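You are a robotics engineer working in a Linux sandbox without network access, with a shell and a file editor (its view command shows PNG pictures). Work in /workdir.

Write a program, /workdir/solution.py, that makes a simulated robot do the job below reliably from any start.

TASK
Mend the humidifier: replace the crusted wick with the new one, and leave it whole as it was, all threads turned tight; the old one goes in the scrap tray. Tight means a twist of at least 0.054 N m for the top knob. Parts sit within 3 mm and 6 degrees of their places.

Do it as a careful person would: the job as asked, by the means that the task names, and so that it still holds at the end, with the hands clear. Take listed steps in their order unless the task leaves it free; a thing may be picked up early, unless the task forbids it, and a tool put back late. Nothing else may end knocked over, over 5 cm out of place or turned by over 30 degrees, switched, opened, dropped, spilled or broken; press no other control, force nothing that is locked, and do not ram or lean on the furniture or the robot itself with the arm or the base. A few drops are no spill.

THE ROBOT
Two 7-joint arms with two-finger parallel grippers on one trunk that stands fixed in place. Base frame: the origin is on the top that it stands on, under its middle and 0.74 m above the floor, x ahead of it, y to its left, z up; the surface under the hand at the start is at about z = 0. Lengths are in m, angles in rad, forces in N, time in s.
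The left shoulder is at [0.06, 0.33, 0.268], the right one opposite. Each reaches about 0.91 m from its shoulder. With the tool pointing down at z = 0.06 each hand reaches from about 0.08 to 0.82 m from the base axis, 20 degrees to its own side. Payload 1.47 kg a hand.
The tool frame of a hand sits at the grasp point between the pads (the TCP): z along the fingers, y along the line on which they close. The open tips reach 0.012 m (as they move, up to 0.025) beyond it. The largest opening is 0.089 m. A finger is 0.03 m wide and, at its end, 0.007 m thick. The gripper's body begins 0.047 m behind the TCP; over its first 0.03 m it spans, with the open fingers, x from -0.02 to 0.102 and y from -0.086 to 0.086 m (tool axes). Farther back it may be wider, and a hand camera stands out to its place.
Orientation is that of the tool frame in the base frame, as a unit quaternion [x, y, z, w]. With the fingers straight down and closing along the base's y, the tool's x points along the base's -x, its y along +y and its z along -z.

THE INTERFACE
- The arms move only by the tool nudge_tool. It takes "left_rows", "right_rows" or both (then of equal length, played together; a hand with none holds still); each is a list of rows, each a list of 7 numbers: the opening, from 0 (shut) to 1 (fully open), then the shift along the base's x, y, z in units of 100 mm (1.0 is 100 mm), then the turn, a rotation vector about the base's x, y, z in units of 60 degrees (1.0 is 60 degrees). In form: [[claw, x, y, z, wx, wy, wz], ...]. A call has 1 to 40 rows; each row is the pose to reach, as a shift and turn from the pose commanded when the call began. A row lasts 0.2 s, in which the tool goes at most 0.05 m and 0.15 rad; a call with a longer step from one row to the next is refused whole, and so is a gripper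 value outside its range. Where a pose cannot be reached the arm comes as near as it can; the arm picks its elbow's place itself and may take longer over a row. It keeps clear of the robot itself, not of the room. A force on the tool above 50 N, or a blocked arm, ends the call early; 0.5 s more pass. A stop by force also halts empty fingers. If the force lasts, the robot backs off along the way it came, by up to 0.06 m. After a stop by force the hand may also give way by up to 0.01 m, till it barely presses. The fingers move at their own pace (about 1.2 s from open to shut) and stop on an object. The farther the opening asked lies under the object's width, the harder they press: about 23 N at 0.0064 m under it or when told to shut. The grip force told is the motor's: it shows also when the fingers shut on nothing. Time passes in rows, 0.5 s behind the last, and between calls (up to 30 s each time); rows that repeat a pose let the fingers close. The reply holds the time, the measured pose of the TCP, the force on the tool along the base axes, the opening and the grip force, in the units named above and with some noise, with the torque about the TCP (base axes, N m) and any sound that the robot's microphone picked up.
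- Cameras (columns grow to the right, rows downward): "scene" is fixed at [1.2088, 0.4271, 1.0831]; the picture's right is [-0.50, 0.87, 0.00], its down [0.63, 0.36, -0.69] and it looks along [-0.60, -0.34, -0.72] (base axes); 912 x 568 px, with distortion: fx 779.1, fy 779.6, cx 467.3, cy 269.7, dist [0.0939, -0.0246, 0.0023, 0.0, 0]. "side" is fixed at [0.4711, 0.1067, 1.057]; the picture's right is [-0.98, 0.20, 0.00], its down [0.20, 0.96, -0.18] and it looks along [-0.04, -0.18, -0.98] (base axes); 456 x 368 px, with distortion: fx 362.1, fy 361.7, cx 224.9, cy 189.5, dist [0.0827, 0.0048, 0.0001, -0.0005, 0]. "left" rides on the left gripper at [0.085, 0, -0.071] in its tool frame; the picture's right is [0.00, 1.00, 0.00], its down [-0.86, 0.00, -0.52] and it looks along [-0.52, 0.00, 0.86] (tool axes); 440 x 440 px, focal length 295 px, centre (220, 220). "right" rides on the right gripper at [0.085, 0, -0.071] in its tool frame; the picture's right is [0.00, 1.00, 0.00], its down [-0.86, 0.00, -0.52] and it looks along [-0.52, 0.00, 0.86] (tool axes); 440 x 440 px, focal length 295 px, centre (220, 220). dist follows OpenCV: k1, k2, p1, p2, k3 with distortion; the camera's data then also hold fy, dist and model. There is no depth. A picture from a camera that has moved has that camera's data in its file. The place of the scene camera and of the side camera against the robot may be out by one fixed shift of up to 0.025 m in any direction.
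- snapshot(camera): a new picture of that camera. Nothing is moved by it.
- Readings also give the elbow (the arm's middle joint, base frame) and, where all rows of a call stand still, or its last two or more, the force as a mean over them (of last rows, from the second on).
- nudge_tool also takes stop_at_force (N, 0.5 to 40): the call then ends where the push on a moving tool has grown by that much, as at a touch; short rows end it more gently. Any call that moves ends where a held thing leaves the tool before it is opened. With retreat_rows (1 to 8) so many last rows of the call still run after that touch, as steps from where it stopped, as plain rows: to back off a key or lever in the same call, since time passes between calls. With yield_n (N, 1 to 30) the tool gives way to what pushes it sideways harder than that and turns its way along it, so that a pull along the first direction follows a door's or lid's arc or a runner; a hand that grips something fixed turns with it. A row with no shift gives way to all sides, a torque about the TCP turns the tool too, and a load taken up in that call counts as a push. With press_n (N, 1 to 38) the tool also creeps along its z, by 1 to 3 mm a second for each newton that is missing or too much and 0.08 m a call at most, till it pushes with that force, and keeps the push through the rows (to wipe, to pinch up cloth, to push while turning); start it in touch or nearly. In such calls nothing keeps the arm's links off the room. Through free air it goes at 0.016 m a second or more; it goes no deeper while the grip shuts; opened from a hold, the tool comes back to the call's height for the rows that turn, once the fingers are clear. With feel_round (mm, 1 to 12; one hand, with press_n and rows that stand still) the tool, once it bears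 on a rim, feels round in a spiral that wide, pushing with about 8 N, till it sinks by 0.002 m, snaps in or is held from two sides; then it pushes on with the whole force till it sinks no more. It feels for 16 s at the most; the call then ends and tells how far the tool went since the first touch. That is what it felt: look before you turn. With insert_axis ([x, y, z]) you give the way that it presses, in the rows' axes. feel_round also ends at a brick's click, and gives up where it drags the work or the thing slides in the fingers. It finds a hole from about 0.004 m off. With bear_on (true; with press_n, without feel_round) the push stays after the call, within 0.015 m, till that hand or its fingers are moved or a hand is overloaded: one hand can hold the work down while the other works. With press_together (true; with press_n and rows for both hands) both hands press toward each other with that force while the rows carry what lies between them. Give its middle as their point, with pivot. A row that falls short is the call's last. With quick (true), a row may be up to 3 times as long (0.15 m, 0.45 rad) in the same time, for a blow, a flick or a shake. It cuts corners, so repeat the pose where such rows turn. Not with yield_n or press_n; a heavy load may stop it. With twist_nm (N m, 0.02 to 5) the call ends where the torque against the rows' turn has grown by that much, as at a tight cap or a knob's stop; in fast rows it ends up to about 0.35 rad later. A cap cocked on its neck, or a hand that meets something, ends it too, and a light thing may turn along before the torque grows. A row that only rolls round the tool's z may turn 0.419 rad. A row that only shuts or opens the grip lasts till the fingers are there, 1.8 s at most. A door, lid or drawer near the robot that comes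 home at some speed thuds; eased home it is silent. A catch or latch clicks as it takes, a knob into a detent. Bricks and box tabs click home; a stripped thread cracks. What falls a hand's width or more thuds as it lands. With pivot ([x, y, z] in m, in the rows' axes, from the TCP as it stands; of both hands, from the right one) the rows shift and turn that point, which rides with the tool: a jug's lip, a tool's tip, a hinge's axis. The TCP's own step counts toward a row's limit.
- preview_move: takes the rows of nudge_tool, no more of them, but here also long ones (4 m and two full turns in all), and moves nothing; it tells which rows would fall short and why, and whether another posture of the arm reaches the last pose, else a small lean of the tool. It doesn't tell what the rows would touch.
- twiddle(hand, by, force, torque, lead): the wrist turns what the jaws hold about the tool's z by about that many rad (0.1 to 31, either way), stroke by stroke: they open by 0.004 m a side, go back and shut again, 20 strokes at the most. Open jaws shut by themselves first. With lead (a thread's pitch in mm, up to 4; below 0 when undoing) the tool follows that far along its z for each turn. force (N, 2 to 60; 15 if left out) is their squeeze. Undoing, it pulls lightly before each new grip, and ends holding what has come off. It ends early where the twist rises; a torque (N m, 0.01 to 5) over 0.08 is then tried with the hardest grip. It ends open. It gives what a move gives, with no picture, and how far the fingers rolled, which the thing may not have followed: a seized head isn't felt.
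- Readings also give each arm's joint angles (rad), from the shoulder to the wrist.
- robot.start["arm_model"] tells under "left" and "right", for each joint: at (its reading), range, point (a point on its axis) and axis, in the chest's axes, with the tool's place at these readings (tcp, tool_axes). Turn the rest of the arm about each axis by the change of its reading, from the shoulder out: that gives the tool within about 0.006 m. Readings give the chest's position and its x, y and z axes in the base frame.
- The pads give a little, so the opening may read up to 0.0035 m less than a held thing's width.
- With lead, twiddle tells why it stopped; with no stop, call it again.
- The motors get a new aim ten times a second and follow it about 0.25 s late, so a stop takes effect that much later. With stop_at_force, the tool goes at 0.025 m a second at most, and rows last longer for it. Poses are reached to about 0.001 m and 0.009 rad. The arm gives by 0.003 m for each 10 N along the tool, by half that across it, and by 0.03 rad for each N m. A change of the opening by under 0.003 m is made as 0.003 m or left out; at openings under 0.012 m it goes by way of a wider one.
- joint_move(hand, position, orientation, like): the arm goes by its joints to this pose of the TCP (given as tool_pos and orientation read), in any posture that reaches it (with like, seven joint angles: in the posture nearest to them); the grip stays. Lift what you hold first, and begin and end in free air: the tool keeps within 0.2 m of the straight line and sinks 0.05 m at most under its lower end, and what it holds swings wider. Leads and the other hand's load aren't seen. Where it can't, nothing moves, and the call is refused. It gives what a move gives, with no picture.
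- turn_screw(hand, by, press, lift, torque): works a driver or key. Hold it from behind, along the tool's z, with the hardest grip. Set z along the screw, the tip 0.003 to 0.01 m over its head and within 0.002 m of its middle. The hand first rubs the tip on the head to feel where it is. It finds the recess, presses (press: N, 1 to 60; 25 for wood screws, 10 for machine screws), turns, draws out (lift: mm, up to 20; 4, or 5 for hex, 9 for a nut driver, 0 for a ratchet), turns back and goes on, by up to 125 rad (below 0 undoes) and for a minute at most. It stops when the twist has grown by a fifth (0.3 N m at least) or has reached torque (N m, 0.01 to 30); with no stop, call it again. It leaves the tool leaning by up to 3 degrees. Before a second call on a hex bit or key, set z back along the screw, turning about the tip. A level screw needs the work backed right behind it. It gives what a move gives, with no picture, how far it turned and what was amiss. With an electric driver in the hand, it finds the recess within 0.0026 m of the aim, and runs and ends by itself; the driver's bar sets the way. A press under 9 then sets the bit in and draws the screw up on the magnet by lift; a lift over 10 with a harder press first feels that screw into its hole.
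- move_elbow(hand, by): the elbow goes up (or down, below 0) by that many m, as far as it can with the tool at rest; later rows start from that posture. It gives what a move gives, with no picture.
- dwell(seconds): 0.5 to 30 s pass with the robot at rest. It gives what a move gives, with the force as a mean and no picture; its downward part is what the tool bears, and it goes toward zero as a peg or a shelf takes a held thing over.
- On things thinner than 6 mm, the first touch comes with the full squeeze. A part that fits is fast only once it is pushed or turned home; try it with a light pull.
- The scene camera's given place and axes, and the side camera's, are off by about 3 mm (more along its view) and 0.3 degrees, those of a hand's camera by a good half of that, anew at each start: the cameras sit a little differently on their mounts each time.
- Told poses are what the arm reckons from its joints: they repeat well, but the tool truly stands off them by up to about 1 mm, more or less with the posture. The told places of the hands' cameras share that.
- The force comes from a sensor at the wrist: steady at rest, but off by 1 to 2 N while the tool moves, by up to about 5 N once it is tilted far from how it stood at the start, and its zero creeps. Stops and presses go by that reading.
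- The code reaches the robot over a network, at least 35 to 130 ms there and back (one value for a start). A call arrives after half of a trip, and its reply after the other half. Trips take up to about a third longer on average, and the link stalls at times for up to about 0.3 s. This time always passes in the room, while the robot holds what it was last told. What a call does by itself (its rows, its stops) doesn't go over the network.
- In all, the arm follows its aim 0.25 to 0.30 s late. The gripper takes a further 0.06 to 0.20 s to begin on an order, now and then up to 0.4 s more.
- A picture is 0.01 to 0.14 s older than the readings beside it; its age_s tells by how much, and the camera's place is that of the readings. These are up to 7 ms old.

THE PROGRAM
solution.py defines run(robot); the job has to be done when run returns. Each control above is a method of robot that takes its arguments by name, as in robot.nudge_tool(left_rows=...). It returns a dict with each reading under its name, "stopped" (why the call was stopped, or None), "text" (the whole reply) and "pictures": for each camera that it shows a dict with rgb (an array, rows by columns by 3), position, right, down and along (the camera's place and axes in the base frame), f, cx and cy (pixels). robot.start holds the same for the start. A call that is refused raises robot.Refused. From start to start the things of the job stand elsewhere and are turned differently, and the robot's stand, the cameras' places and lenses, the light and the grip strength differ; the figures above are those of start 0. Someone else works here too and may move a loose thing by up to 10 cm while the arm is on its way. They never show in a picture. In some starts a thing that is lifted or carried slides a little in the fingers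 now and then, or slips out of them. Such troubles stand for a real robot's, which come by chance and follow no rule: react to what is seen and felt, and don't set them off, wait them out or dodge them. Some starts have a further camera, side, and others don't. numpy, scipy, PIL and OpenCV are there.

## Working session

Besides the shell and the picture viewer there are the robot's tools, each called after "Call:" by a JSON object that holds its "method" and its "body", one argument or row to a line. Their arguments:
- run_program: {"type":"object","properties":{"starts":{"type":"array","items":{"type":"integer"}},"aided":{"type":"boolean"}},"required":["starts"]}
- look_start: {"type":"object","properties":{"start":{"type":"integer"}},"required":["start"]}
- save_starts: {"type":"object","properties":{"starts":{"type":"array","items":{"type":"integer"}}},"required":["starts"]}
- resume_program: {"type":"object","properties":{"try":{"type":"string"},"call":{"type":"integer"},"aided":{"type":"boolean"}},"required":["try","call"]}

Start 0 reads:
time_s: 0.0
left_tool_pos: [0.3626, 0.1474, 0.3554]
left_orientation: [0.001, 1.0, 0.0, 0.0]
left_wrist_force: [0.0, 0.0, 0.0]
left_wrist_torque: [0.0, 0.0, 0.0]
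left_opening: 0.0888
left_grip_force: 0.0
left_joint angles: [1.23, -0.501, -0.515, 2.075, -0.239, 1.513, -2.358]
left_elbow: [0.0511, 0.433, 0.547]
right_tool_pos: [0.3692, -0.1293, 0.3337]
right_orientation: [-0.001, 1.0, -0.002, -0.002]
right_wrist_force: [0.0, 0.0, 0.0]
right_wrist_torque: [0.0, 0.0, 0.0]
right_opening: 0.0888
right_grip_force: 0.0
right_joint angles: [0.991, -0.394, -0.335, 2.101, -0.127, 1.421, -2.443]
right_elbow: [0.038, -0.396, 0.558]
chest position: [0.0002, 0.0002, 0.2681]
chest axes: [[1.0, -0.0004, 0.0], [0.0004, 1.0, 0.0], [0.0, 0.0, 1.0]]
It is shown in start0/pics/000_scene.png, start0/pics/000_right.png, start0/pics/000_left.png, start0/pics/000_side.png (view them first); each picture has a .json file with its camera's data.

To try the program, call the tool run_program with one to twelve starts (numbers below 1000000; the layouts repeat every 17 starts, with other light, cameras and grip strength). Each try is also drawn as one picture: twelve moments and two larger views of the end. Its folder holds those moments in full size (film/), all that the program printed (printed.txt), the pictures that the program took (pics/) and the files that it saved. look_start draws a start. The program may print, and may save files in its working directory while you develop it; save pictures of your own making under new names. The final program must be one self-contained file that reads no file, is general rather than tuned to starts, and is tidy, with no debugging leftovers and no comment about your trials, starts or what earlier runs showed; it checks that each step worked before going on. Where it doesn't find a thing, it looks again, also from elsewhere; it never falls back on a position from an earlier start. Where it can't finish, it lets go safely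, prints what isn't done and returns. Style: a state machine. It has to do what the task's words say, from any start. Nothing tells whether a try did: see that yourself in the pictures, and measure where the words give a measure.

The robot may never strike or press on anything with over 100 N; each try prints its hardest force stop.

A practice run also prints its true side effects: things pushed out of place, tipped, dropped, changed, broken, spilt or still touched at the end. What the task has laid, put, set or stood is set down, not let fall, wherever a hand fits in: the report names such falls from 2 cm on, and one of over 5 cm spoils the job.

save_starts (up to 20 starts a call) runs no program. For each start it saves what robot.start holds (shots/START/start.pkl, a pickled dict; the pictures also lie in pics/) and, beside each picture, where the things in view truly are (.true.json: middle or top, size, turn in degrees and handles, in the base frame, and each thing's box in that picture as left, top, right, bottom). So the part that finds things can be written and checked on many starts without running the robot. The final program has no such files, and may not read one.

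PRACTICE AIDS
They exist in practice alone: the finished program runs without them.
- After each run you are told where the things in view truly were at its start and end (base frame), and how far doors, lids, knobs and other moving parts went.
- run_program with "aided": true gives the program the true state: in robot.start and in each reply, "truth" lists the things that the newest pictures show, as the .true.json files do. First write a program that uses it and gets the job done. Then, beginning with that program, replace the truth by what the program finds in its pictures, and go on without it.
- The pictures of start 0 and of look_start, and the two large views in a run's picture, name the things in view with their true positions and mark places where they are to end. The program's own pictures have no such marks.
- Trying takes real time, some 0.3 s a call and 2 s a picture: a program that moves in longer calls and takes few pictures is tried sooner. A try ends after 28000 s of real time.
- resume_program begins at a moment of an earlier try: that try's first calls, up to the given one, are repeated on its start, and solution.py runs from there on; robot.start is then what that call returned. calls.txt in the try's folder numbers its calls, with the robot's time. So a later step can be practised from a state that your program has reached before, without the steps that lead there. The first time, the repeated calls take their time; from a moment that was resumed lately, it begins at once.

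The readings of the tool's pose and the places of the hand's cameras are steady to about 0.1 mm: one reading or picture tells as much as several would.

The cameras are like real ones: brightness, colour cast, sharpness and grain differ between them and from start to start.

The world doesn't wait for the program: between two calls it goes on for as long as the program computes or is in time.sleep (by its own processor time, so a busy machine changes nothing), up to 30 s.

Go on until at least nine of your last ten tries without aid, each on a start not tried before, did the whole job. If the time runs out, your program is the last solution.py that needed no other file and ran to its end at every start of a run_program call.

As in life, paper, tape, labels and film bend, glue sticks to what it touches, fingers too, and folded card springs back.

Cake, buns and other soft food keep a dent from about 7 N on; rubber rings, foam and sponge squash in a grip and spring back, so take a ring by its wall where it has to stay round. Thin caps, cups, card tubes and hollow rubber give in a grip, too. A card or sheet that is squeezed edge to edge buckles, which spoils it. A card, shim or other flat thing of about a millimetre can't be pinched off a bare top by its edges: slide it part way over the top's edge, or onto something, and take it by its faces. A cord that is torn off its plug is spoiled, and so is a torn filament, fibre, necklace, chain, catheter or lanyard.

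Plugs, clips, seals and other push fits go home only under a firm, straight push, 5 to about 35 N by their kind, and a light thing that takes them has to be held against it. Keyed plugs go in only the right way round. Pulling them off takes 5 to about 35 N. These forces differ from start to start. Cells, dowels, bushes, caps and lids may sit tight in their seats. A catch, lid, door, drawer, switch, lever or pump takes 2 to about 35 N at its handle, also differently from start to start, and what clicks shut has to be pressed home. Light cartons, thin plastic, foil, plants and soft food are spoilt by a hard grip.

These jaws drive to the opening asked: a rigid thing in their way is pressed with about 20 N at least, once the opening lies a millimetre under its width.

```bash
cd /workdir; ls -laR . | head -60; cat start0/pics/*.json; nproc; free -g; python3 -c "import cv2, scipy, numpy; print(cv2.__version__, scipy.__version__, numpy.__version__)"
```

```text
.:
total 16
drwxr-xr-x  4 agent agent 4096 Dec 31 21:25 .
drwxr-xr-x 22 root  root  4096 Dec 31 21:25 ..
drwxr-xr-x  2 agent agent 4096 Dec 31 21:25 pics
drwxr-xr-x  3 agent agent 4096 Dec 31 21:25 start0

./pics:
total 8
drwxr-xr-x 2 agent agent 4096 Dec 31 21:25 .
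drwxr-xr-x 4 agent agent 4096 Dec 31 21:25 ..

./start0:
total 12
drwxr-xr-x 3 agent agent 4096 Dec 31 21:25 .
drwxr-xr-x 4 agent agent 4096 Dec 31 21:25 ..
drwxr-xr-x 2 agent agent 4096 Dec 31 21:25 pics

./start0/pics:
total 1436
drwxr-xr-x 2 agent agent   4096 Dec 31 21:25 .
drwxr-xr-x 3 agent agent   4096 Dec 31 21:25 ..
-rw-r--r-- 1 agent agent    195 Jan  1  1970 000_left.json
-rw-r--r-- 1 agent agent 261250 Jan  1  1970 000_left.png
-rw-r--r-- 1 agent agent    198 Jan  1  1970 000_right.json
-rw-r--r-- 1 agent agent 272692 Jan  1  1970 000_right.png
-rw-r--r-- 1 agent agent    273 Jan  1  1970 000_scene.json
-rw-r--r-- 1 agent agent 660295 Jan  1  1970 000_scene.png
-rw-r--r-- 1 agent agent    274 Jan  1  1970 000_side.json
-rw-r--r-- 1 agent agent 241748 Jan  1  1970 000_side.png
{"position": [0.2759, 0.1476, 0.4259], "right": [0.0018, 1.0, 0.0021], "down": [0.8563, -0.0027, 0.5164], "along": [0.5164, 0.0009, -0.8563], "f": 294.6, "cx": 220.0, "cy": 220.0, "age_s": 0.041}{"position": [0.2845, -0.1299, 0.4044], "right": [-0.0012, 1.0, -0.0013], "down": [0.8582, 0.0018, 0.5134], "along": [0.5135, -0.0005, -0.8582], "f": 294.6, "cx": 220.0, "cy": 220.0, "age_s": 0.039}{"position": [1.2088, 0.4271, 1.0831], "right": [-0.4969, 0.8678, 0.0], "down": [0.6272, 0.3591, -0.6911], "along": [-0.5998, -0.3434, -0.7227], "f": 779.1, "cx": 467.3, "cy": 269.7, "fy": 779.6, "dist": [0.0939, -0.0246, 0.0023, 0.0, 0], "model": "radial", "age_s": 0.064}{"position": [0.4711, 0.1067, 1.057], "right": [-0.9799, 0.1994, 0.0], "down": [0.196, 0.9634, -0.1829], "along": [-0.0365, -0.1793, -0.9831], "f": 362.1, "cx": 224.9, "cy": 189.5, "fy": 361.7, "dist": [0.0827, 0.0048, 0.0001, -0.0005, 0], "model": "radial", "age_s": 0.061}2
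               total        used        free      shared  buff/cache   available
Mem:               3           0           3           0           0           3
Swap:              0           0           0
4.12.0 1.16.1 2.3.5
```

View /workdir/start0/pics/000_scene.png

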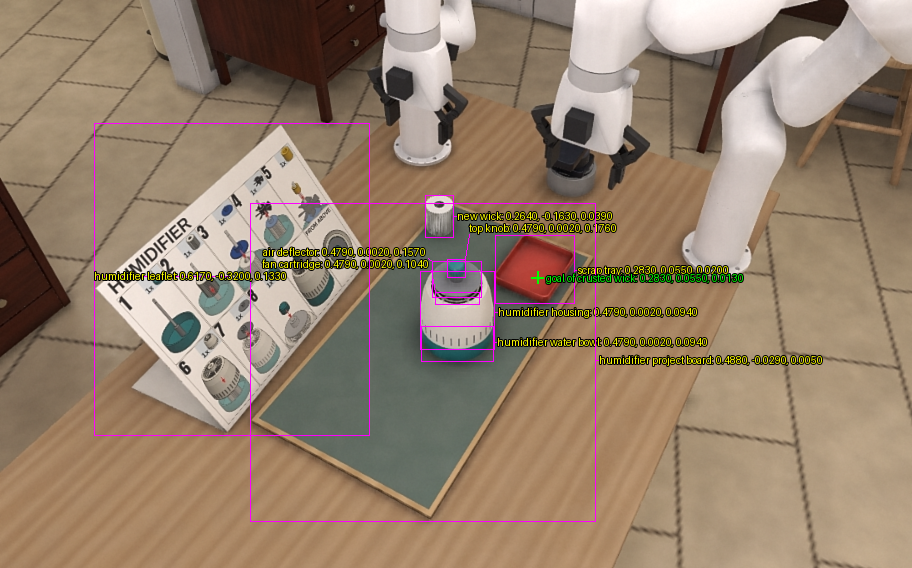

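View /workdir/start0/pics/000_right.png

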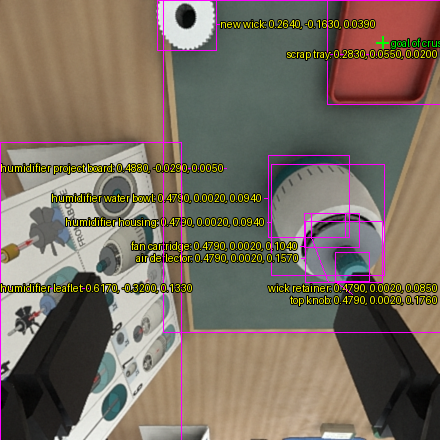

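View /workdir/start0/pics/000_left.png

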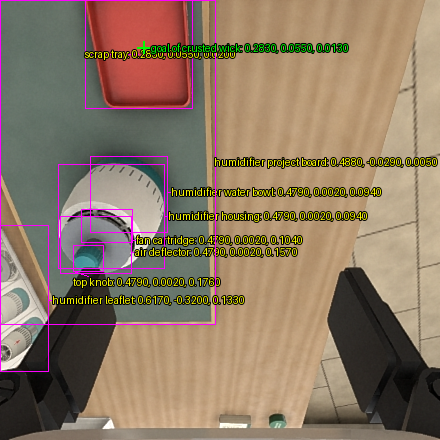

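View /workdir/start0/pics/000_side.png

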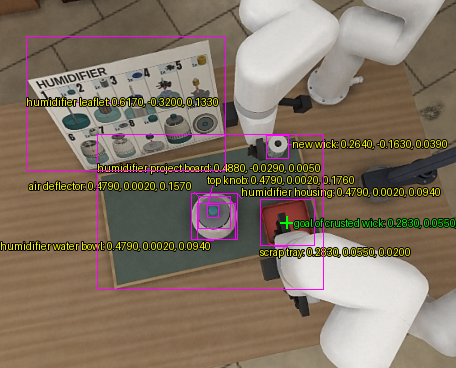

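Call:
{"method": "save_starts", "body": {
  "starts": [0,1,2,3,4,5,6,7,8,9,10,11,12,13,14,15,16]
}}

```text
shots/0: start.pkl, pics/000_scene.true.json, pics/000_right.true.json, pics/000_left.true.json, pics/000_side.true.json
shots/1: start.pkl, pics/000_scene.true.json, pics/000_right.true.json, pics/000_left.true.json, pics/000_side.true.json
shots/2: start.pkl, pics/000_scene.true.json, pics/000_right.true.json, pics/000_left.true.json, pics/000_side.true.json
shots/3: start.pkl, pics/000_scene.true.json, pics/000_right.true.json, pics/000_left.true.json, pics/000_side.true.json
shots/4: start.pkl, pics/000_scene.true.json, pics/000_right.true.json, pics/000_left.true.json, pics/000_side.true.json
shots/5: start.pkl, pics/000_scene.true.json, pics/000_right.true.json, pics/000_left.true.json, pics/000_side.true.json
shots/6: start.pkl, pics/000_scene.true.json, pics/000_right.true.json, pics/000_left.true.json, pics/000_side.true.json
shots/7: start.pkl, pics/000_scene.true.json, pics/000_right.true.json, pics/000_left.true.json, pics/000_side.true.json
shots/8: start.pkl, pics/000_scene.true.json, pics/000_right.true.json, pics/000_left.true.json, pics/000_side.true.json
shots/9: start.pkl, pics/000_scene.true.json, pics/000_right.true.json, pics/000_left.true.json, pics/000_side.true.json
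shots/10: start.pkl, pics/000_scene.true.json, pics/000_right.true.json, pics/000_left.true.json, pics/000_side.true.json
shots/11: start.pkl, pics/000_scene.true.json, pics/000_right.true.json, pics/000_left.true.json, pics/000_side.true.json
shots/12: start.pkl, pics/000_scene.true.json, pics/000_right.true.json, pics/000_left.true.json, pics/000_side.true.json
shots/13: start.pkl, pics/000_scene.true.json, pics/000_right.true.json, pics/000_left.true.json, pics/000_side.true.json
shots/14: start.pkl, pics/000_scene.true.json, pics/000_right.true.json, pics/000_left.true.json, pics/000_side.true.json
shots/15: start.pkl, pics/000_scene.true.json, pics/000_right.true.json, pics/000_left.true.json, pics/000_side.true.json
shots/16: start.pkl, pics/000_scene.true.json, pics/000_right.true.json, pics/000_left.true.json, pics/000_side.true.json
```

```bash
cd /workdir; ls shots/0 shots/0/pics; cat shots/0/pics/000_scene.true.json; echo; cat shots/0/pics/000_right.true.json; echo; python3 -c "
import pickle
d=pickle.load(open('shots/0/start.pkl','rb'))
for k,v in d.items():
    if k=='pictures':
        for c,p in v.items(): print(c,{a:(b.shape if a=='rgb' else b) for a,b in p.items()})
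    else: print(k,repr(v))
"
```

```text
shots/0:
pics
start.pkl

shots/0/pics:
000_left.json
000_left.png
000_left.true.json
000_right.json
000_right.png
000_right.true.json
000_scene.json
000_scene.png
000_scene.true.json
000_side.json
000_side.png
000_side.true.json
{"time_s": 0.0, "things": [{"name": "humidifier water bowl", "centre": [0.479, 0.002, 0.094], "size": [0.124, 0.124, 0.169], "yaw": 177.0, "tilt": 0, "foot_top_z": [0.009, 0.178], "box": [421, 326, 493, 361]}, {"name": "new wick", "centre": [0.264, -0.163, 0.039], "size": [0.054, 0.054, 0.06], "yaw": 168.0, "tilt": 0, "foot_top_z": [0.009, 0.069], "box": [425, 195, 453, 237]}, {"name": "wick retainer", "centre": [0.479, 0.002, 0.085], "size": [0.058, 0.058, 0.015], "yaw": 177.0, "tilt": 0, "foot_top_z": [0.077, 0.092]}, {"name": "fan cartridge", "centre": [0.479, 0.002, 0.104], "size": [0.076, 0.078, 0.024], "yaw": 177.0, "tilt": 0, "foot_top_z": [0.092, 0.116], "box": [435, 292, 479, 304]}, {"name": "humidifier housing", "centre": [0.479, 0.002, 0.094], "size": [0.124, 0.124, 0.11], "yaw": 177.0, "tilt": 0, "foot_top_z": [0.039, 0.149], "box": [420, 271, 494, 349]}, {"name": "air deflector", "centre": [0.479, 0.002, 0.157], "size": [0.08, 0.08, 0.017], "yaw": 177.0, "tilt": 0, "foot_top_z": [0.149, 0.166], "box": [432, 261, 481, 297]}, {"name": "top knob", "centre": [0.479, 0.002, 0.176], "size": [0.028, 0.028, 0.018], "yaw": 177.0, "tilt": 0, "foot_top_z": [0.167, 0.185], "box": [447, 259, 465, 277]}, {"name": "scrap", "top": [0.283, 0.055, 0.013], "size": [0.124, 0.104], "yaw": -180.0}, {"name": "scrap tray", "centre": [0.283, 0.055, 0.02], "size": [0.13, 0.11, 0.022], "yaw": -180.0, "tilt": 0, "foot_top_z": [0.009, 0.031], "box": [495, 235, 574, 303]}, {"name": "humidifier project board", "centre": [0.488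, -0.029, 0.005], "size": [0.6, 0.33, 0.009], "yaw": -180.0, "tilt": 0, "foot_top_z": [0.0, 0.009], "box": [250, 203, 595, 521]}, {"name": "humidifier leaflet", "centre": [0.617, -0.32, 0.133], "size": [0.42, 0.193, 0.265], "yaw": -177.0, "tilt": 0, "foot_top_z": [0.0, 0.265], "box": [94, 123, 369, 435]}]}
{"time_s": 0.0, "things": [{"name": "humidifier water bowl", "centre": [0.479, 0.002, 0.094], "size": [0.124, 0.124, 0.169], "yaw": 177.0, "tilt": 0, "foot_top_z": [0.009, 0.178], "box": [268, 155, 349, 237]}, {"name": "new wick", "centre": [0.264, -0.163, 0.039], "size": [0.054, 0.054, 0.06], "yaw": 168.0, "tilt": 0, "foot_top_z": [0.009, 0.069], "box": [157, 0, 216, 50]}, {"name": "wick retainer", "centre": [0.479, 0.002, 0.085], "size": [0.058, 0.058, 0.015], "yaw": 177.0, "tilt": 0, "foot_top_z": [0.077, 0.092], "box": [311, 213, 345, 237]}, {"name": "fan cartridge", "centre": [0.479, 0.002, 0.104], "size": [0.076, 0.078, 0.024], "yaw": 177.0, "tilt": 0, "foot_top_z": [0.092, 0.116], "box": [304, 213, 359, 247]}, {"name": "humidifier housing", "centre": [0.479, 0.002, 0.094], "size": [0.124, 0.124, 0.11], "yaw": 177.0, "tilt": 0, "foot_top_z": [0.039, 0.149], "box": [271, 164, 384, 275]}, {"name": "air deflector", "centre": [0.479, 0.002, 0.157], "size": [0.08, 0.08, 0.017], "yaw": 177.0, "tilt": 0, "foot_top_z": [0.149, 0.166], "box": [305, 221, 382, 282]}, {"name": "top knob", "centre": [0.479, 0.002, 0.176], "size": [0.028, 0.028, 0.018], "yaw": 177.0, "tilt": 0, "foot_top_z": [0.167, 0.185], "box": [335, 252, 369, 281]}, {"name": "scrap", "top": [0.283, 0.055, 0.013], "size": [0.124, 0.104], "yaw": -180.0}, {"name": "scrap tray", "centre": [0.283, 0.055, 0.02], "size": [0.13, 0.11, 0.022], "yaw": -180.0, "tilt": 0, "foot_top_z": [0.009, 0.031], "box": [327, 0,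 440, 104]}, {"name": "humidifier project board", "centre": [0.488, -0.029, 0.005], "size": [0.6, 0.33, 0.009], "yaw": -180.0, "tilt": 0, "foot_top_z": [0.0, 0.009], "box": [163, 0, 440, 332]}, {"name": "humidifier leaflet", "centre": [0.617, -0.32, 0.133], "size": [0.42, 0.193, 0.265], "yaw": -177.0, "tilt": 0, "foot_top_z": [0.0, 0.265], "box": [0, 142, 181, 440]}]}
stopped None
text 'time_s: 0.0\nleft_tool_pos: [0.3626, 0.1474, 0.3554]\nleft_orientation: [0.001, 1.0, 0.0, 0.0]\nleft_wrist_force: [0.0, 0.0, 0.0]\nleft_wrist_torque: [0.0, 0.0, 0.0]\nleft_opening: 0.0888\nleft_grip_force: 0.0\nleft_joint angles: [1.23, -0.501, -0.515, 2.075, -0.239, 1.513, -2.358]\nleft_elbow: [0.0511, 0.433, 0.547]\nright_tool_pos: [0.3692, -0.1293, 0.3337]\nright_orientation: [-0.001, 1.0, -0.002, -0.002]\nright_wrist_force: [0.0, 0.0, 0.0]\nright_wrist_torque: [0.0, 0.0, 0.0]\nright_opening: 0.0888\nright_grip_force: 0.0\nright_joint angles: [0.991, -0.394, -0.335, 2.101, -0.127, 1.421, -2.443]\nright_elbow: [0.038, -0.396, 0.558]\nchest position: [0.0002, 0.0002, 0.2681]\nchest axes: [[1.0, -0.0004, 0.0], [0.0004, 1.0, 0.0], [0.0, 0.0, 1.0]]'
time_s 0.0
left_tool_pos [0.3626, 0.1474, 0.3554]
left_orientation [0.001, 1.0, 0.0, 0.0]
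left_wrist_force [0.0, 0.0, 0.0]
left_wrist_torque [0.0, 0.0, 0.0]
left_opening 0.0888
left_grip_force 0.0
left_joint angles [1.23, -0.501, -0.515, 2.075, -0.239, 1.513, -2.358]
left_elbow [0.0511, 0.433, 0.547]
right_tool_pos [0.3692, -0.1293, 0.3337]
right_orientation [-0.001, 1.0, -0.002, -0.002]
right_wrist_force [0.0, 0.0, 0.0]
right_wrist_torque [0.0, 0.0, 0.0]
right_opening 0.0888
right_grip_force 0.0
right_joint angles [0.991, -0.394, -0.335, 2.101, -0.127, 1.421, -2.443]
right_elbow [0.038, -0.396, 0.558]
chest position [0.0002, 0.0002, 0.2681]
chest axes [[1.0, -0.0004, 0.0], [0.0004, 1.0, 0.0], [0.0, 0.0, 1.0]]
scene {'position': array([1.2088, 0.4271, 1.0831]), 'right': array([-0.4969,  0.8678,  0.    ]), 'down': array([ 0.6272,  0.3591, -0.6911]), 'along': array([-0.5998, -0.3434, -0.7227]), 'f': 779.1, 'cx': 467.3, 'cy': 269.7, 'fy': 779.6, 'dist': array([ 0.0939, -0.0246,  0.0023,  0.    ,  0.    ]), 'model': 'radial', 'age_s': 0.064, 'rgb': (568, 912, 3)}
right {'position': array([ 0.2845, -0.1299,  0.4044]), 'right': array([-0.0012,  1.    , -0.0013]), 'down': array([0.8582, 0.0018, 0.5134]), 'along': array([ 5.135e-01, -5.000e-04, -8.582e-01]), 'f': 294.6, 'cx': 220.0, 'cy': 220.0, 'age_s': 0.039, 'rgb': (440, 440, 3)}
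left {'position': array([0.2759, 0.1476, 0.4259]), 'right': array([0.0018, 1.    , 0.0021]), 'down': array([ 0.8563, -0.0027,  0.5164]), 'along': array([ 0.5164,  0.0009, -0.8563]), 'f': 294.6, 'cx': 220.0, 'cy': 220.0, 'age_s': 0.041, 'rgb': (440, 440, 3)}
side {'position': array([0.4711, 0.1067, 1.057 ]), 'right': array([-0.9799,  0.1994,  0.    ]), 'down': array([ 0.196 ,  0.9634, -0.1829]), 'along': array([-0.0365, -0.1793, -0.9831]), 'f': 362.1, 'cx': 224.9, 'cy': 189.5, 'fy': 361.7, 'dist': array([ 0.0827,  0.0048,  0.0001, -0.0005,  0.    ]), 'model': 'radial', 'age_s': 0.061, 'rgb': (368, 456, 3)}
arm_model {'left': {'at': [1.23098, -0.50021, -0.51417, 2.07555, -0.23894, 1.5125, -2.35724], 'range': [[-3.05433, 3.05433], [-2.02458, 2.05949], [-3.05433, 3.05433], [-0.05236, 3.15905], [-3.05433, 3.05433], [-1.65806, 3.10669], [-3.05433, 3.05433]], 'point': [[0.06, 0.33, 0.0], [0.06, 0.33, 0.0], [0.0132, 0.4625, 0.2571], [0.0509, 0.4333, 0.2791], [0.3088, 0.2014, 0.3341], [0.3088, 0.2014, 0.3341], [0.3625, 0.1477, 0.2371]], 'axis': [[0.0, 0.0, -1.0], [0.9428, 0.3333, 0.0], [0.1599, -0.4522, -0.8775], [0.6771, 0.697, -0.2359], [-0.7061, 0.7057, 0.0587], [0.707, 0.7073, 0.0004], [0.0, -0.0005, 1.0]], 'slides': [False, False, False, False, False, False, False], 'tcp': [0.3625, 0.1478, 0.0873], 'tool_axes': [[-1.0, 0.0009, 0.0], [0.0009, 1.0, 0.0005], [0.0, 0.0005, -1.0]]}, 'right': {'at': [0.99065, -0.39514, -0.33458, 2.1012, -0.12828, 1.42105, -2.44398], 'range': [[-3.05433, 3.05433], [-2.02458, 2.05949], [-3.05433, 3.05433], [-0.05236, 3.15905], [-3.05433, 3.05433], [-1.65806, 3.10669], [-3.05433, 3.05433]], 'point': [[0.06, -0.33, 0.0], [0.06, -0.33, 0.0], [-0.0018, -0.4243, 0.2705], [0.0377, -0.3955, 0.2896], [0.312, -0.1775, 0.313], [0.312, -0.1775, 0.313], [0.3698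, -0.1288, 0.2157]], 'axis': [[0.0, 0.0, 1.0], [-0.8364, 0.5482, 0.0], [-0.211, -0.3219, 0.923], [-0.6238, 0.7713, 0.1264], [0.7559, 0.6365, -0.1533], [-0.6441, 0.7649, 0.0], [-0.0032, -0.0027, -1.0]], 'slides': [False, False, False, False, False, False, False], 'tcp': [0.3693, -0.1292, 0.0659], 'tool_axes': [[-1.0, -0.0022, 0.0032], [-0.0022, 1.0, -0.0027], [-0.0032, -0.0027, -1.0]]}}
```

```bash
cd /workdir; mkdir -p tmp; python3 -c "
import pickle,cv2,numpy as np
ims=[]
for s in range(17):
    d=pickle.load(open(f'shots/{s}/start.pkl','rb'))
    print(s,list(d['pictures'].keys()),d['pictures']['scene']['rgb'].shape,d['pictures']['scene']['position'],d['pictures']['left']['rgb'].shape,d['pictures']['left']['f'],d['left_tool_pos'],d['right_tool_pos'])
    im=cv2.resize(d['pictures']['scene']['rgb'],(608,379),interpolation=cv2.INTER_AREA)
    cv2.putText(im,str(s),(5,25),0,1,(255,255,0),2)
    ims.append(im)
ims.append(np.zeros_like(ims[0]))
for k in range(2):
    g=np.vstack([np.hstack(ims[k*9+i*3:k*9+i*3+3]) for i in range(3)])
    cv2.imwrite(f'tmp/all{k}.png',g[:,:,::-1])
"
```

```text
0 ['scene', 'right', 'left', 'side'] (568, 912, 3) [1.2088 0.4271 1.0831] (440, 440, 3) 294.6 [0.3626, 0.1474, 0.3554] [0.3692, -0.1293, 0.3337]
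1 ['scene', 'right', 'left', 'side'] (568, 912, 3) [1.3727 0.3989 0.9207] (440, 440, 3) 294.6 [0.3503, 0.1751, 0.3722] [0.3477, -0.1803, 0.3435]
2 ['scene', 'right', 'left', 'side'] (568, 912, 3) [ 0.8754 -0.3193  0.8568] (440, 440, 3) 294.6 [0.3648, 0.1417, 0.3835] [0.3603, -0.1544, 0.4214]
3 ['scene', 'right', 'left', 'side'] (568, 912, 3) [1.0203 0.3212 0.9078] (440, 440, 3) 294.6 [0.3487, 0.1782, 0.3521] [0.3645, -0.1402, 0.4045]
4 ['scene', 'right', 'left', 'side'] (568, 912, 3) [1.3217 0.5565 0.8493] (440, 440, 3) 294.6 [0.377, 0.1068, 0.3891] [0.3923, -0.246, 0.3161]
5 ['scene', 'right', 'left', 'side'] (568, 912, 3) [0.9679 0.5406 0.7333] (440, 440, 3) 294.6 [0.3818, 0.0861, 0.3699] [0.3362, -0.2005, 0.4238]
6 ['scene', 'right', 'left', 'side'] (568, 912, 3) [-0.0911 -0.3124  0.7274] (440, 440, 3) 294.6 [0.3689, 0.1321, 0.3491] [0.3704, -0.1268, 0.4116]
7 ['scene', 'right', 'left', 'side'] (568, 912, 3) [1.0986 0.1885 0.6907] (440, 440, 3) 294.6 [0.3732, 0.1176, 0.36] [0.3495, -0.1779, 0.4064]
8 ['scene', 'right', 'left', 'side'] (568, 912, 3) [1.1274 0.7793 0.8116] (440, 440, 3) 294.6 [0.3702, 0.127, 0.3363] [0.4148, -0.2054, 0.3233]
9 ['scene', 'right', 'left', 'side'] (568, 912, 3) [-0.2232 -0.2403  0.6189] (440, 440, 3) 294.6 [0.3497, 0.1758, 0.3853] [0.3867, -0.0574, 0.3662]
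10 ['scene', 'right', 'left', 'side'] (568, 912, 3) [ 1.672  -0.482   1.0302] (440, 440, 3) 294.6 [0.3626, 0.1479, 0.3534] [0.3596, -0.1543, 0.4228]
11 ['scene', 'right', 'left', 'side'] (568, 912, 3) [1.1833 0.2871 0.6754] (440, 440, 3) 294.6 [0.365, 0.1426, 0.3936] [0.3638, -0.1451, 0.4145]
12 ['scene', 'right', 'left', 'side'] (568, 912, 3) [1.0612 0.3135 0.7749] (440, 440, 3) 294.6 [0.3715, 0.1255, 0.3177] [0.3355, -0.2021, 0.3732]
13 ['scene', 'right', 'left', 'side'] (568, 912, 3) [1.1208 0.3373 0.6259] (440, 440, 3) 294.6 [0.3814, 0.089, 0.3567] [0.316, -0.2317, 0.3716]
14 ['scene', 'right', 'left', 'side'] (568, 912, 3) [1.1748 0.3982 1.1266] (440, 440, 3) 294.6 [0.3632, 0.1465, 0.349] [0.3608, -0.1526, 0.3361]
15 ['scene', 'right', 'left', 'side'] (568, 912, 3) [1.2032 0.7067 0.9187] (440, 440, 3) 294.6 [0.479, 0.102, 0.3538] [0.3344, -0.2048, 0.409]
16 ['scene', 'right', 'left', 'side'] (568, 912, 3) [1.1712 0.1875 0.713 ] (440, 440, 3) 294.6 [0.3534, 0.1685, 0.3348] [0.3686, -0.1321, 0.3733]
```

View /workdir/tmp/all0.png

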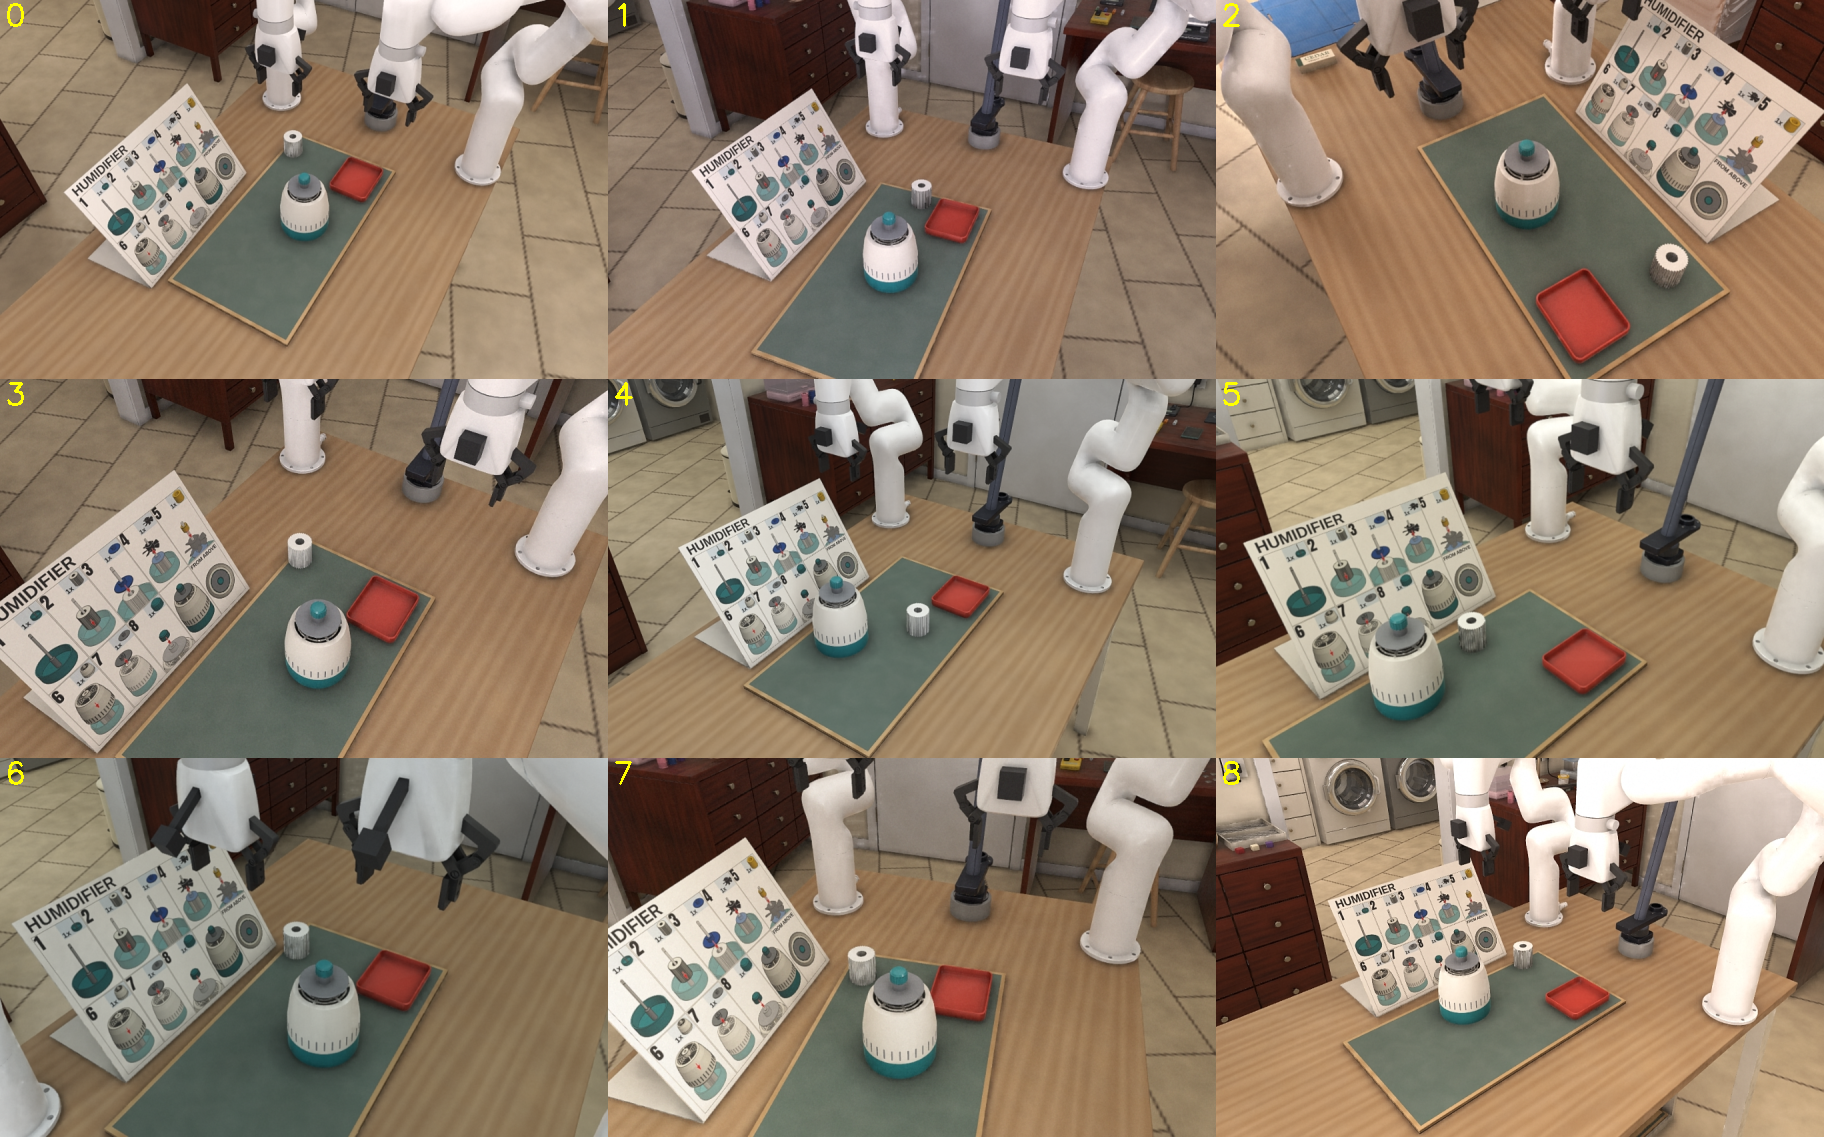

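View /workdir/tmp/all1.png

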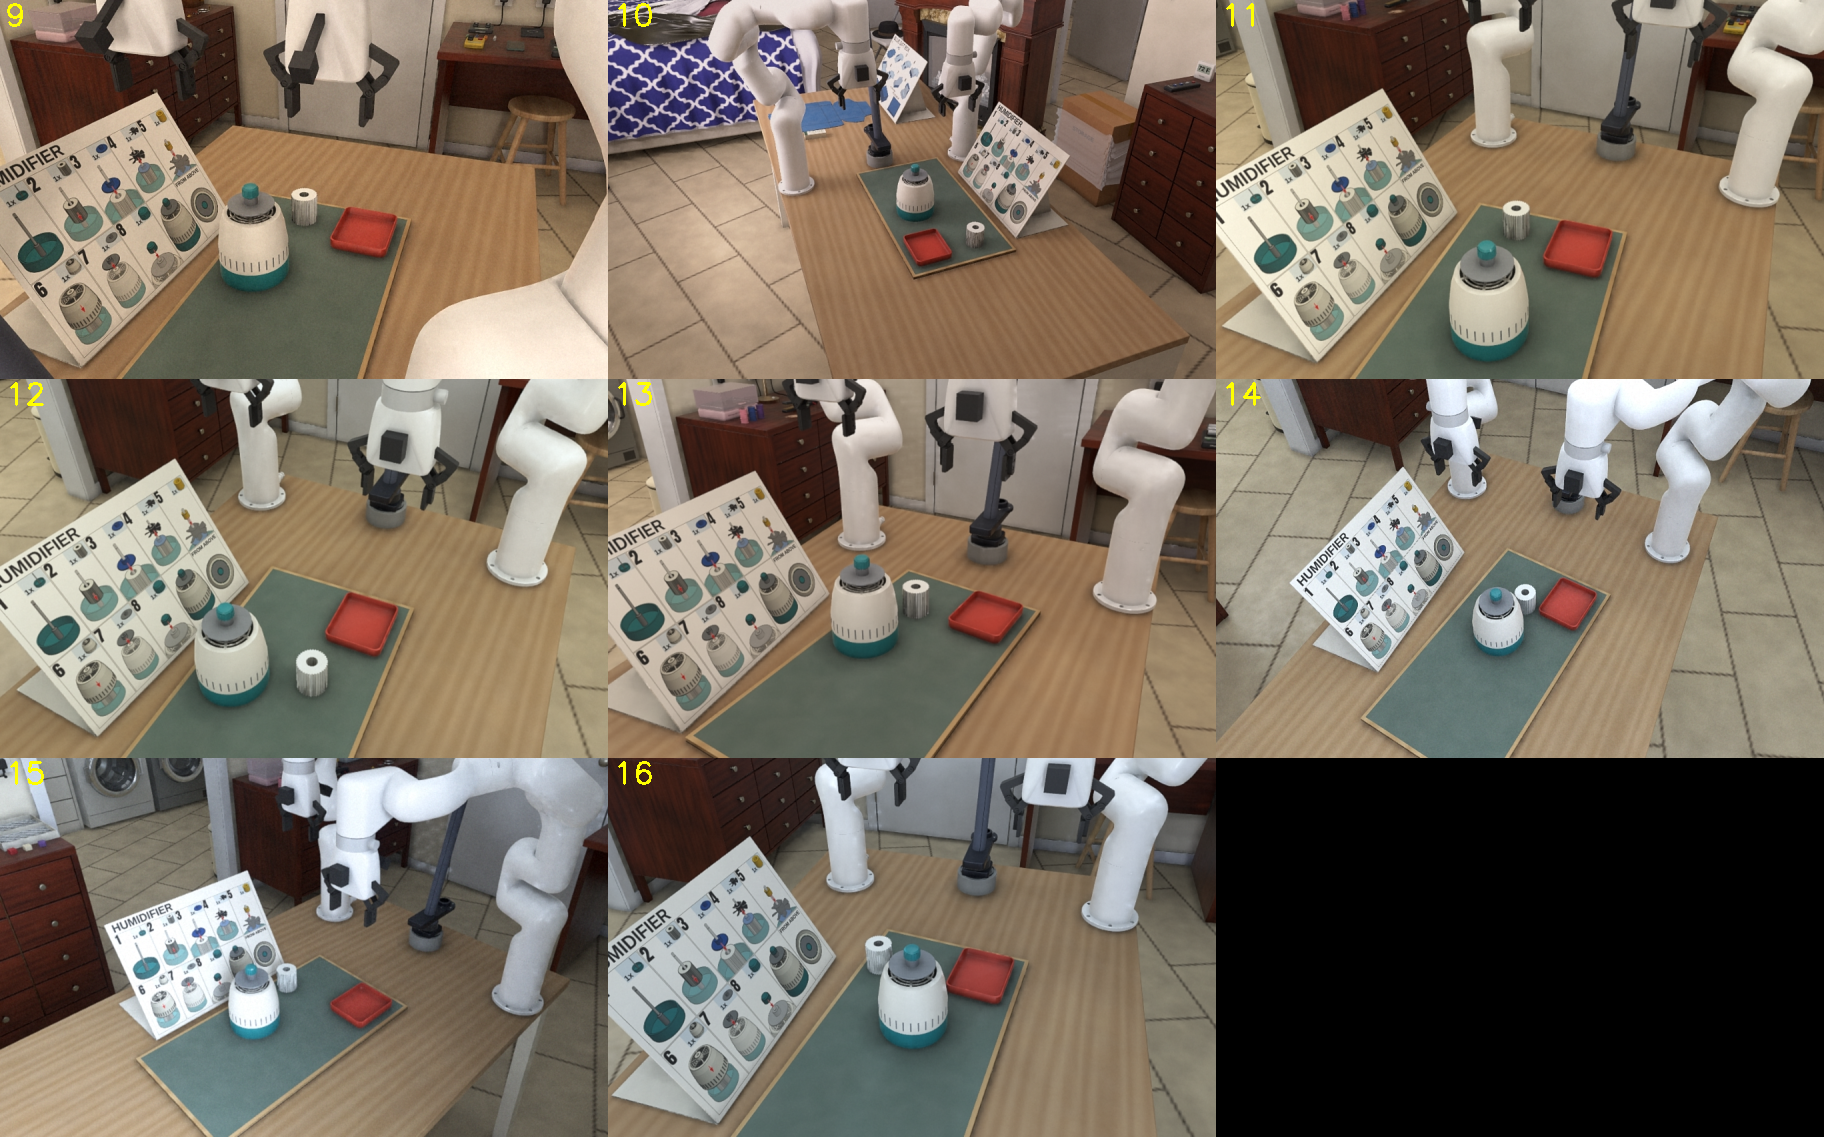

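```bash
cd /workdir; python3 -c "
import json,glob
for s in range(17):
    T={}
    for f in glob.glob(f'shots/{s}/pics/*.true.json'):
        for t in json.load(open(f))['things']: T[t['name']]=t
    print('---',s)
    for n,t in T.items():
        print('  ',n[-14:],t.get('centre',t.get('top')),t['size'],t['yaw'],t.get('foot_top_z')) if s in (1,2,3) or n in ('humidifier water bowl','new wick','scrap tray','humidifier project board','humidifier leaflet') or n not in ('wick retainer','fan cartridge','humidifier housing','air deflector','top knob','scrap') else None
"
```

```text
--- 0
   ier water bowl [0.479, 0.002, 0.094] [0.124, 0.124, 0.169] 177.0 [0.009, 0.178]
   new wick [0.264, -0.163, 0.039] [0.054, 0.054, 0.06] 168.0 [0.009, 0.069]
   scrap tray [0.283, 0.055, 0.02] [0.13, 0.11, 0.022] -180.0 [0.009, 0.031]
    project board [0.488, -0.029, 0.005] [0.6, 0.33, 0.009] -180.0 [0.0, 0.009]
   difier leaflet [0.617, -0.32, 0.133] [0.42, 0.193, 0.265] -177.0 [0.0, 0.265]
--- 1
   ier water bowl [0.642, -0.007, 0.094] [0.124, 0.124, 0.169] -146.0 [0.009, 0.178]
   new wick [0.381, -0.048, 0.039] [0.054, 0.054, 0.06] -121.0 [0.009, 0.069]
   fan cartridge [0.641, -0.007, 0.104] [0.076, 0.078, 0.024] -146.0 [0.092, 0.116]
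   difier housing [0.642, -0.007, 0.094] [0.124, 0.124, 0.11] -146.0 [0.039, 0.149]
   air deflector [0.642, -0.007, 0.157] [0.08, 0.08, 0.017] -146.0 [0.149, 0.166]
   top knob [0.642, -0.007, 0.176] [0.028, 0.028, 0.018] -146.0 [0.167, 0.185]
   scrap [0.424, 0.059, 0.013] [0.124, 0.104] -177.0 None
   difier leaflet [0.559, -0.338, 0.133] [0.42, 0.193, 0.265] 179.0 [0.0, 0.265]
   scrap tray [0.424, 0.059, 0.02] [0.13, 0.11, 0.022] -177.0 [0.009, 0.031]
--- 2
   ier water bowl [0.356, 0.006, 0.094] [0.124, 0.124, 0.169] 14.0 [0.009, 0.178]
   new wick [0.622, 0.127, 0.039] [0.054, 0.054, 0.06] 157.0 [0.009, 0.069]
   wick retainer [0.356, 0.006, 0.085] [0.058, 0.058, 0.015] 14.0 [0.077, 0.092]
   fan cartridge [0.357, 0.006, 0.104] [0.076, 0.078, 0.024] 14.0 [0.092, 0.116]
   difier housing [0.356, 0.006, 0.094] [0.124, 0.124, 0.11] 14.0 [0.039, 0.149]
   air deflector [0.356, 0.006, 0.157] [0.08, 0.08, 0.017] 14.0 [0.149, 0.166]
   top knob [0.356, 0.006, 0.176] [0.028, 0.028, 0.018] 14.0 [0.167, 0.185]
   scrap [0.604, -0.047, 0.013] [0.124, 0.104] -2.0 None
   difier leaflet [0.407, 0.339, 0.133] [0.42, 0.193, 0.265] -1.0 [0.0, 0.265]
    project board [0.402, 0.045, 0.005] [0.6, 0.33, 0.009] -2.0 [0.0, 0.009]
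--- 3
   ier water bowl [0.574, 0.044, 0.094] [0.124, 0.124, 0.169] 177.0 [0.009, 0.178]
   new wick [0.377, -0.127, 0.039] [0.054, 0.054, 0.06] 32.0 [0.009, 0.069]
   wick retainer [0.574, 0.044, 0.085] [0.058, 0.058, 0.015] 177.0 [0.077, 0.092]
   fan cartridge [0.574, 0.045, 0.104] [0.076, 0.078, 0.024] 177.0 [0.092, 0.116]
   difier housing [0.574, 0.044, 0.094] [0.124, 0.124, 0.11] 177.0 [0.039, 0.149]
   air deflector [0.574, 0.044, 0.157] [0.08, 0.08, 0.017] 177.0 [0.149, 0.166]
   top knob [0.574, 0.044, 0.176] [0.028, 0.028, 0.018] 177.0 [0.167, 0.185]
   scrap [0.404, 0.097, 0.013] [0.124, 0.104] -179.0 None
   scrap tray [0.404, 0.097, 0.02] [0.13, 0.11, 0.022] -179.0 [0.009, 0.031]
--- 4
   ier water bowl [0.621, -0.083, 0.094] [0.124, 0.124, 0.169] 167.0 [0.009, 0.178]
   new wick [0.496, 0.05, 0.039] [0.054, 0.054, 0.06] 94.0 [0.009, 0.069]
   difier leaflet [0.581, -0.288, 0.133] [0.42, 0.193, 0.265] 178.0 [0.0, 0.265]
   scrap tray [0.336, 0.082, 0.02] [0.13, 0.11, 0.022] 180.0 [0.009, 0.031]
    project board [0.541, -0.004, 0.005] [0.6, 0.33, 0.009] 180.0 [0.0, 0.009]
--- 5
   ier water bowl [0.667, -0.085, 0.094] [0.124, 0.124, 0.169] -137.0 [0.009, 0.178]
   new wick [0.505, -0.108, 0.039] [0.054, 0.054, 0.06] 67.0 [0.009, 0.069]
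   fan spacer [0.667, -0.085, 0.124] [0.02, 0.02, 0.016] -137.0 [0.116, 0.132]
   scrap tray [0.388, 0.085, 0.02] [0.13, 0.11, 0.022] 180.0 [0.009, 0.031]
   difier leaflet [0.578, -0.29, 0.133] [0.42, 0.193, 0.265] -179.0 [0.0, 0.265]
    project board [0.592, -0.001, 0.005] [0.6, 0.33, 0.009] 180.0 [0.0, 0.009]
--- 6
   ier water bowl [0.432, 0.012, 0.094] [0.124, 0.124, 0.169] 9.0 [0.009, 0.178]
   new wick [0.611, 0.187, 0.039] [0.054, 0.054, 0.06] 26.0 [0.009, 0.069]
   difier leaflet [0.401, 0.337, 0.133] [0.42, 0.193, 0.265] 0.0 [0.0, 0.265]
    project board [0.422, 0.047, 0.005] [0.6, 0.33, 0.009] 2.0 [0.0, 0.009]
--- 7
   ier water bowl [0.503, -0.015, 0.094] [0.124, 0.124, 0.169] 151.0 [0.009, 0.178]
   new wick [0.334, -0.152, 0.039] [0.054, 0.054, 0.06] -36.0 [0.009, 0.069]
   fan spacer [0.503, -0.015, 0.124] [0.02, 0.02, 0.016] 151.0 [0.116, 0.132]
   scrap tray [0.333, 0.053, 0.02] [0.13, 0.11, 0.022] -176.0 [0.009, 0.031]
   difier leaflet [0.504, -0.344, 0.133] [0.42, 0.193, 0.265] 179.0 [0.0, 0.265]
    project board [0.543, -0.019, 0.005] [0.6, 0.33, 0.009] -176.0 [0.0, 0.009]
--- 8
   ier water bowl [0.548, -0.101, 0.094] [0.124, 0.124, 0.169] 176.0 [0.009, 0.178]
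   new wick [0.307, -0.157, 0.039] [0.054, 0.054, 0.06] 169.0 [0.009, 0.069]
   difier leaflet [0.513, -0.328, 0.133] [0.42, 0.193, 0.265] -179.0 [0.0, 0.265]
   scrap tray [0.322, 0.064, 0.02] [0.13, 0.11, 0.022] 179.0 [0.009, 0.031]
    project board [0.526, -0.024, 0.005] [0.6, 0.33, 0.009] 179.0 [0.0, 0.009]
--- 9
   ier water bowl [0.461, 0.1, 0.094] [0.124, 0.124, 0.169] -39.0 [0.009, 0.178]
   new wick [0.649, 0.073, 0.039] [0.054, 0.054, 0.06] -137.0 [0.009, 0.069]
   fan spacer [0.461, 0.1, 0.124] [0.02, 0.02, 0.016] -39.0 [0.116, 0.132]
   difier leaflet [0.402, 0.329, 0.133] [0.42, 0.193, 0.265] -4.0 [0.0, 0.265]
    project board [0.424, 0.021, 0.005] [0.6, 0.33, 0.009] 0.0 [0.0, 0.009]
   scrap tray [0.63, -0.062, 0.02] [0.13, 0.11, 0.022] 0.0 [0.009, 0.031]
--- 10
   ier water bowl [0.366, 0.009, 0.094] [0.124, 0.124, 0.169] 34.0 [0.009, 0.178]
   new wick [0.587, 0.118, 0.039] [0.054, 0.054, 0.06] 81.0 [0.009, 0.069]
   difier leaflet [0.395, 0.345, 0.133] [0.42, 0.193, 0.265] 1.0 [0.0, 0.265]
    project board [0.36, 0.055, 0.005] [0.6, 0.33, 0.009] 0.0 [0.0, 0.009]
   scrap tray [0.566, -0.029, 0.02] [0.13, 0.11, 0.022] 0.0 [0.009, 0.031]
--- 11
   ier water bowl [0.68, -0.013, 0.094] [0.124, 0.124, 0.169] 140.0 [0.009, 0.178]
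   new wick [0.431, -0.084, 0.039] [0.054, 0.054, 0.06] 26.0 [0.009, 0.069]
   fan spacer [0.68, -0.013, 0.124] [0.02, 0.02, 0.016] 140.0 [0.116, 0.132]
   scrap tray [0.437, 0.052, 0.02] [0.13, 0.11, 0.022] -174.0 [0.009, 0.031]
--- 12
   ier water bowl [0.603, -0.065, 0.094] [0.124, 0.124, 0.169] -152.0 [0.009, 0.178]
   new wick [0.555, 0.064, 0.039] [0.054, 0.054, 0.06] 109.0 [0.009, 0.069]
   scrap tray [0.39, 0.093, 0.02] [0.13, 0.11, 0.022] -178.0 [0.009, 0.031]
   difier leaflet [0.576, -0.287, 0.133] [0.42, 0.193, 0.265] 177.0 [0.0, 0.265]
    project board [0.598, 0.016, 0.005] [0.6, 0.33, 0.009] -178.0 [0.0, 0.009]
--- 13
   ier water bowl [0.439, -0.094, 0.094] [0.124, 0.124, 0.169] 147.0 [0.009, 0.178]
   new wick [0.315, -0.048, 0.039] [0.054, 0.054, 0.06] 3.0 [0.009, 0.069]
   fan spacer [0.439, -0.094, 0.124] [0.02, 0.02, 0.016] 147.0 [0.116, 0.132]
   scrap tray [0.285, 0.094, 0.02] [0.13, 0.11, 0.022] 173.0 [0.009, 0.031]
    project board [0.478, -0.015, 0.005] [0.6, 0.33, 0.009] 173.0 [0.0, 0.009]
   difier leaflet [0.544, -0.336, 0.133] [0.42, 0.193, 0.265] -177.0 [0.0, 0.265]
--- 14
   ier water bowl [0.536, 0.024, 0.094] [0.124, 0.124, 0.169] 167.0 [0.009, 0.178]
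   new wick [0.428, 0.047, 0.039] [0.054, 0.054, 0.06] -8.0 [0.009, 0.069]
   difier leaflet [0.533, -0.29, 0.133] [0.42, 0.193, 0.265] -180.0 [0.0, 0.265]
   scrap tray [0.382, 0.149, 0.02] [0.13, 0.11, 0.022] 173.0 [0.009, 0.031]
    project board [0.575, 0.04, 0.005] [0.6, 0.33, 0.009] 173.0 [0.0, 0.009]
--- 15
   ier water bowl [0.614, -0.089, 0.094] [0.124, 0.124, 0.169] -150.0 [0.009, 0.178]
   new wick [0.461, -0.137, 0.039] [0.054, 0.054, 0.06] -1.0 [0.009, 0.069]
   scrap tray [0.386, 0.066, 0.02] [0.13, 0.11, 0.022] 179.0 [0.009, 0.031]
    project board [0.589, -0.023, 0.005] [0.6, 0.33, 0.009] 179.0 [0.0, 0.009]
   difier leaflet [0.607, -0.311, 0.133] [0.42, 0.193, 0.265] 179.0 [0.0, 0.265]
--- 16
   ier water bowl [0.528, -0.018, 0.094] [0.124, 0.124, 0.169] -167.0 [0.009, 0.178]
   new wick [0.389, -0.132, 0.039] [0.054, 0.054, 0.06] 80.0 [0.009, 0.069]
   scrap tray [0.375, 0.079, 0.02] [0.13, 0.11, 0.022] 174.0 [0.009, 0.031]
   difier leaflet [0.585, -0.338, 0.133] [0.42, 0.193, 0.265] 178.0 [0.0, 0.265]
    project board [0.57, -0.025, 0.005] [0.6, 0.33, 0.009] 174.0 [0.0, 0.009]
```

```bash
cd /workdir; python3 -c "
import pickle,cv2,numpy as np
d=pickle.load(open('shots/9/start.pkl','rb'))
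im=d['pictures']['scene']['rgb'][130:560,0:480]
cv2.imwrite('tmp/a.png',cv2.resize(im,None,fx=3,fy=3,interpolation=cv2.INTER_CUBIC)[:,:,::-1])
"
```

```text
(no output)
```

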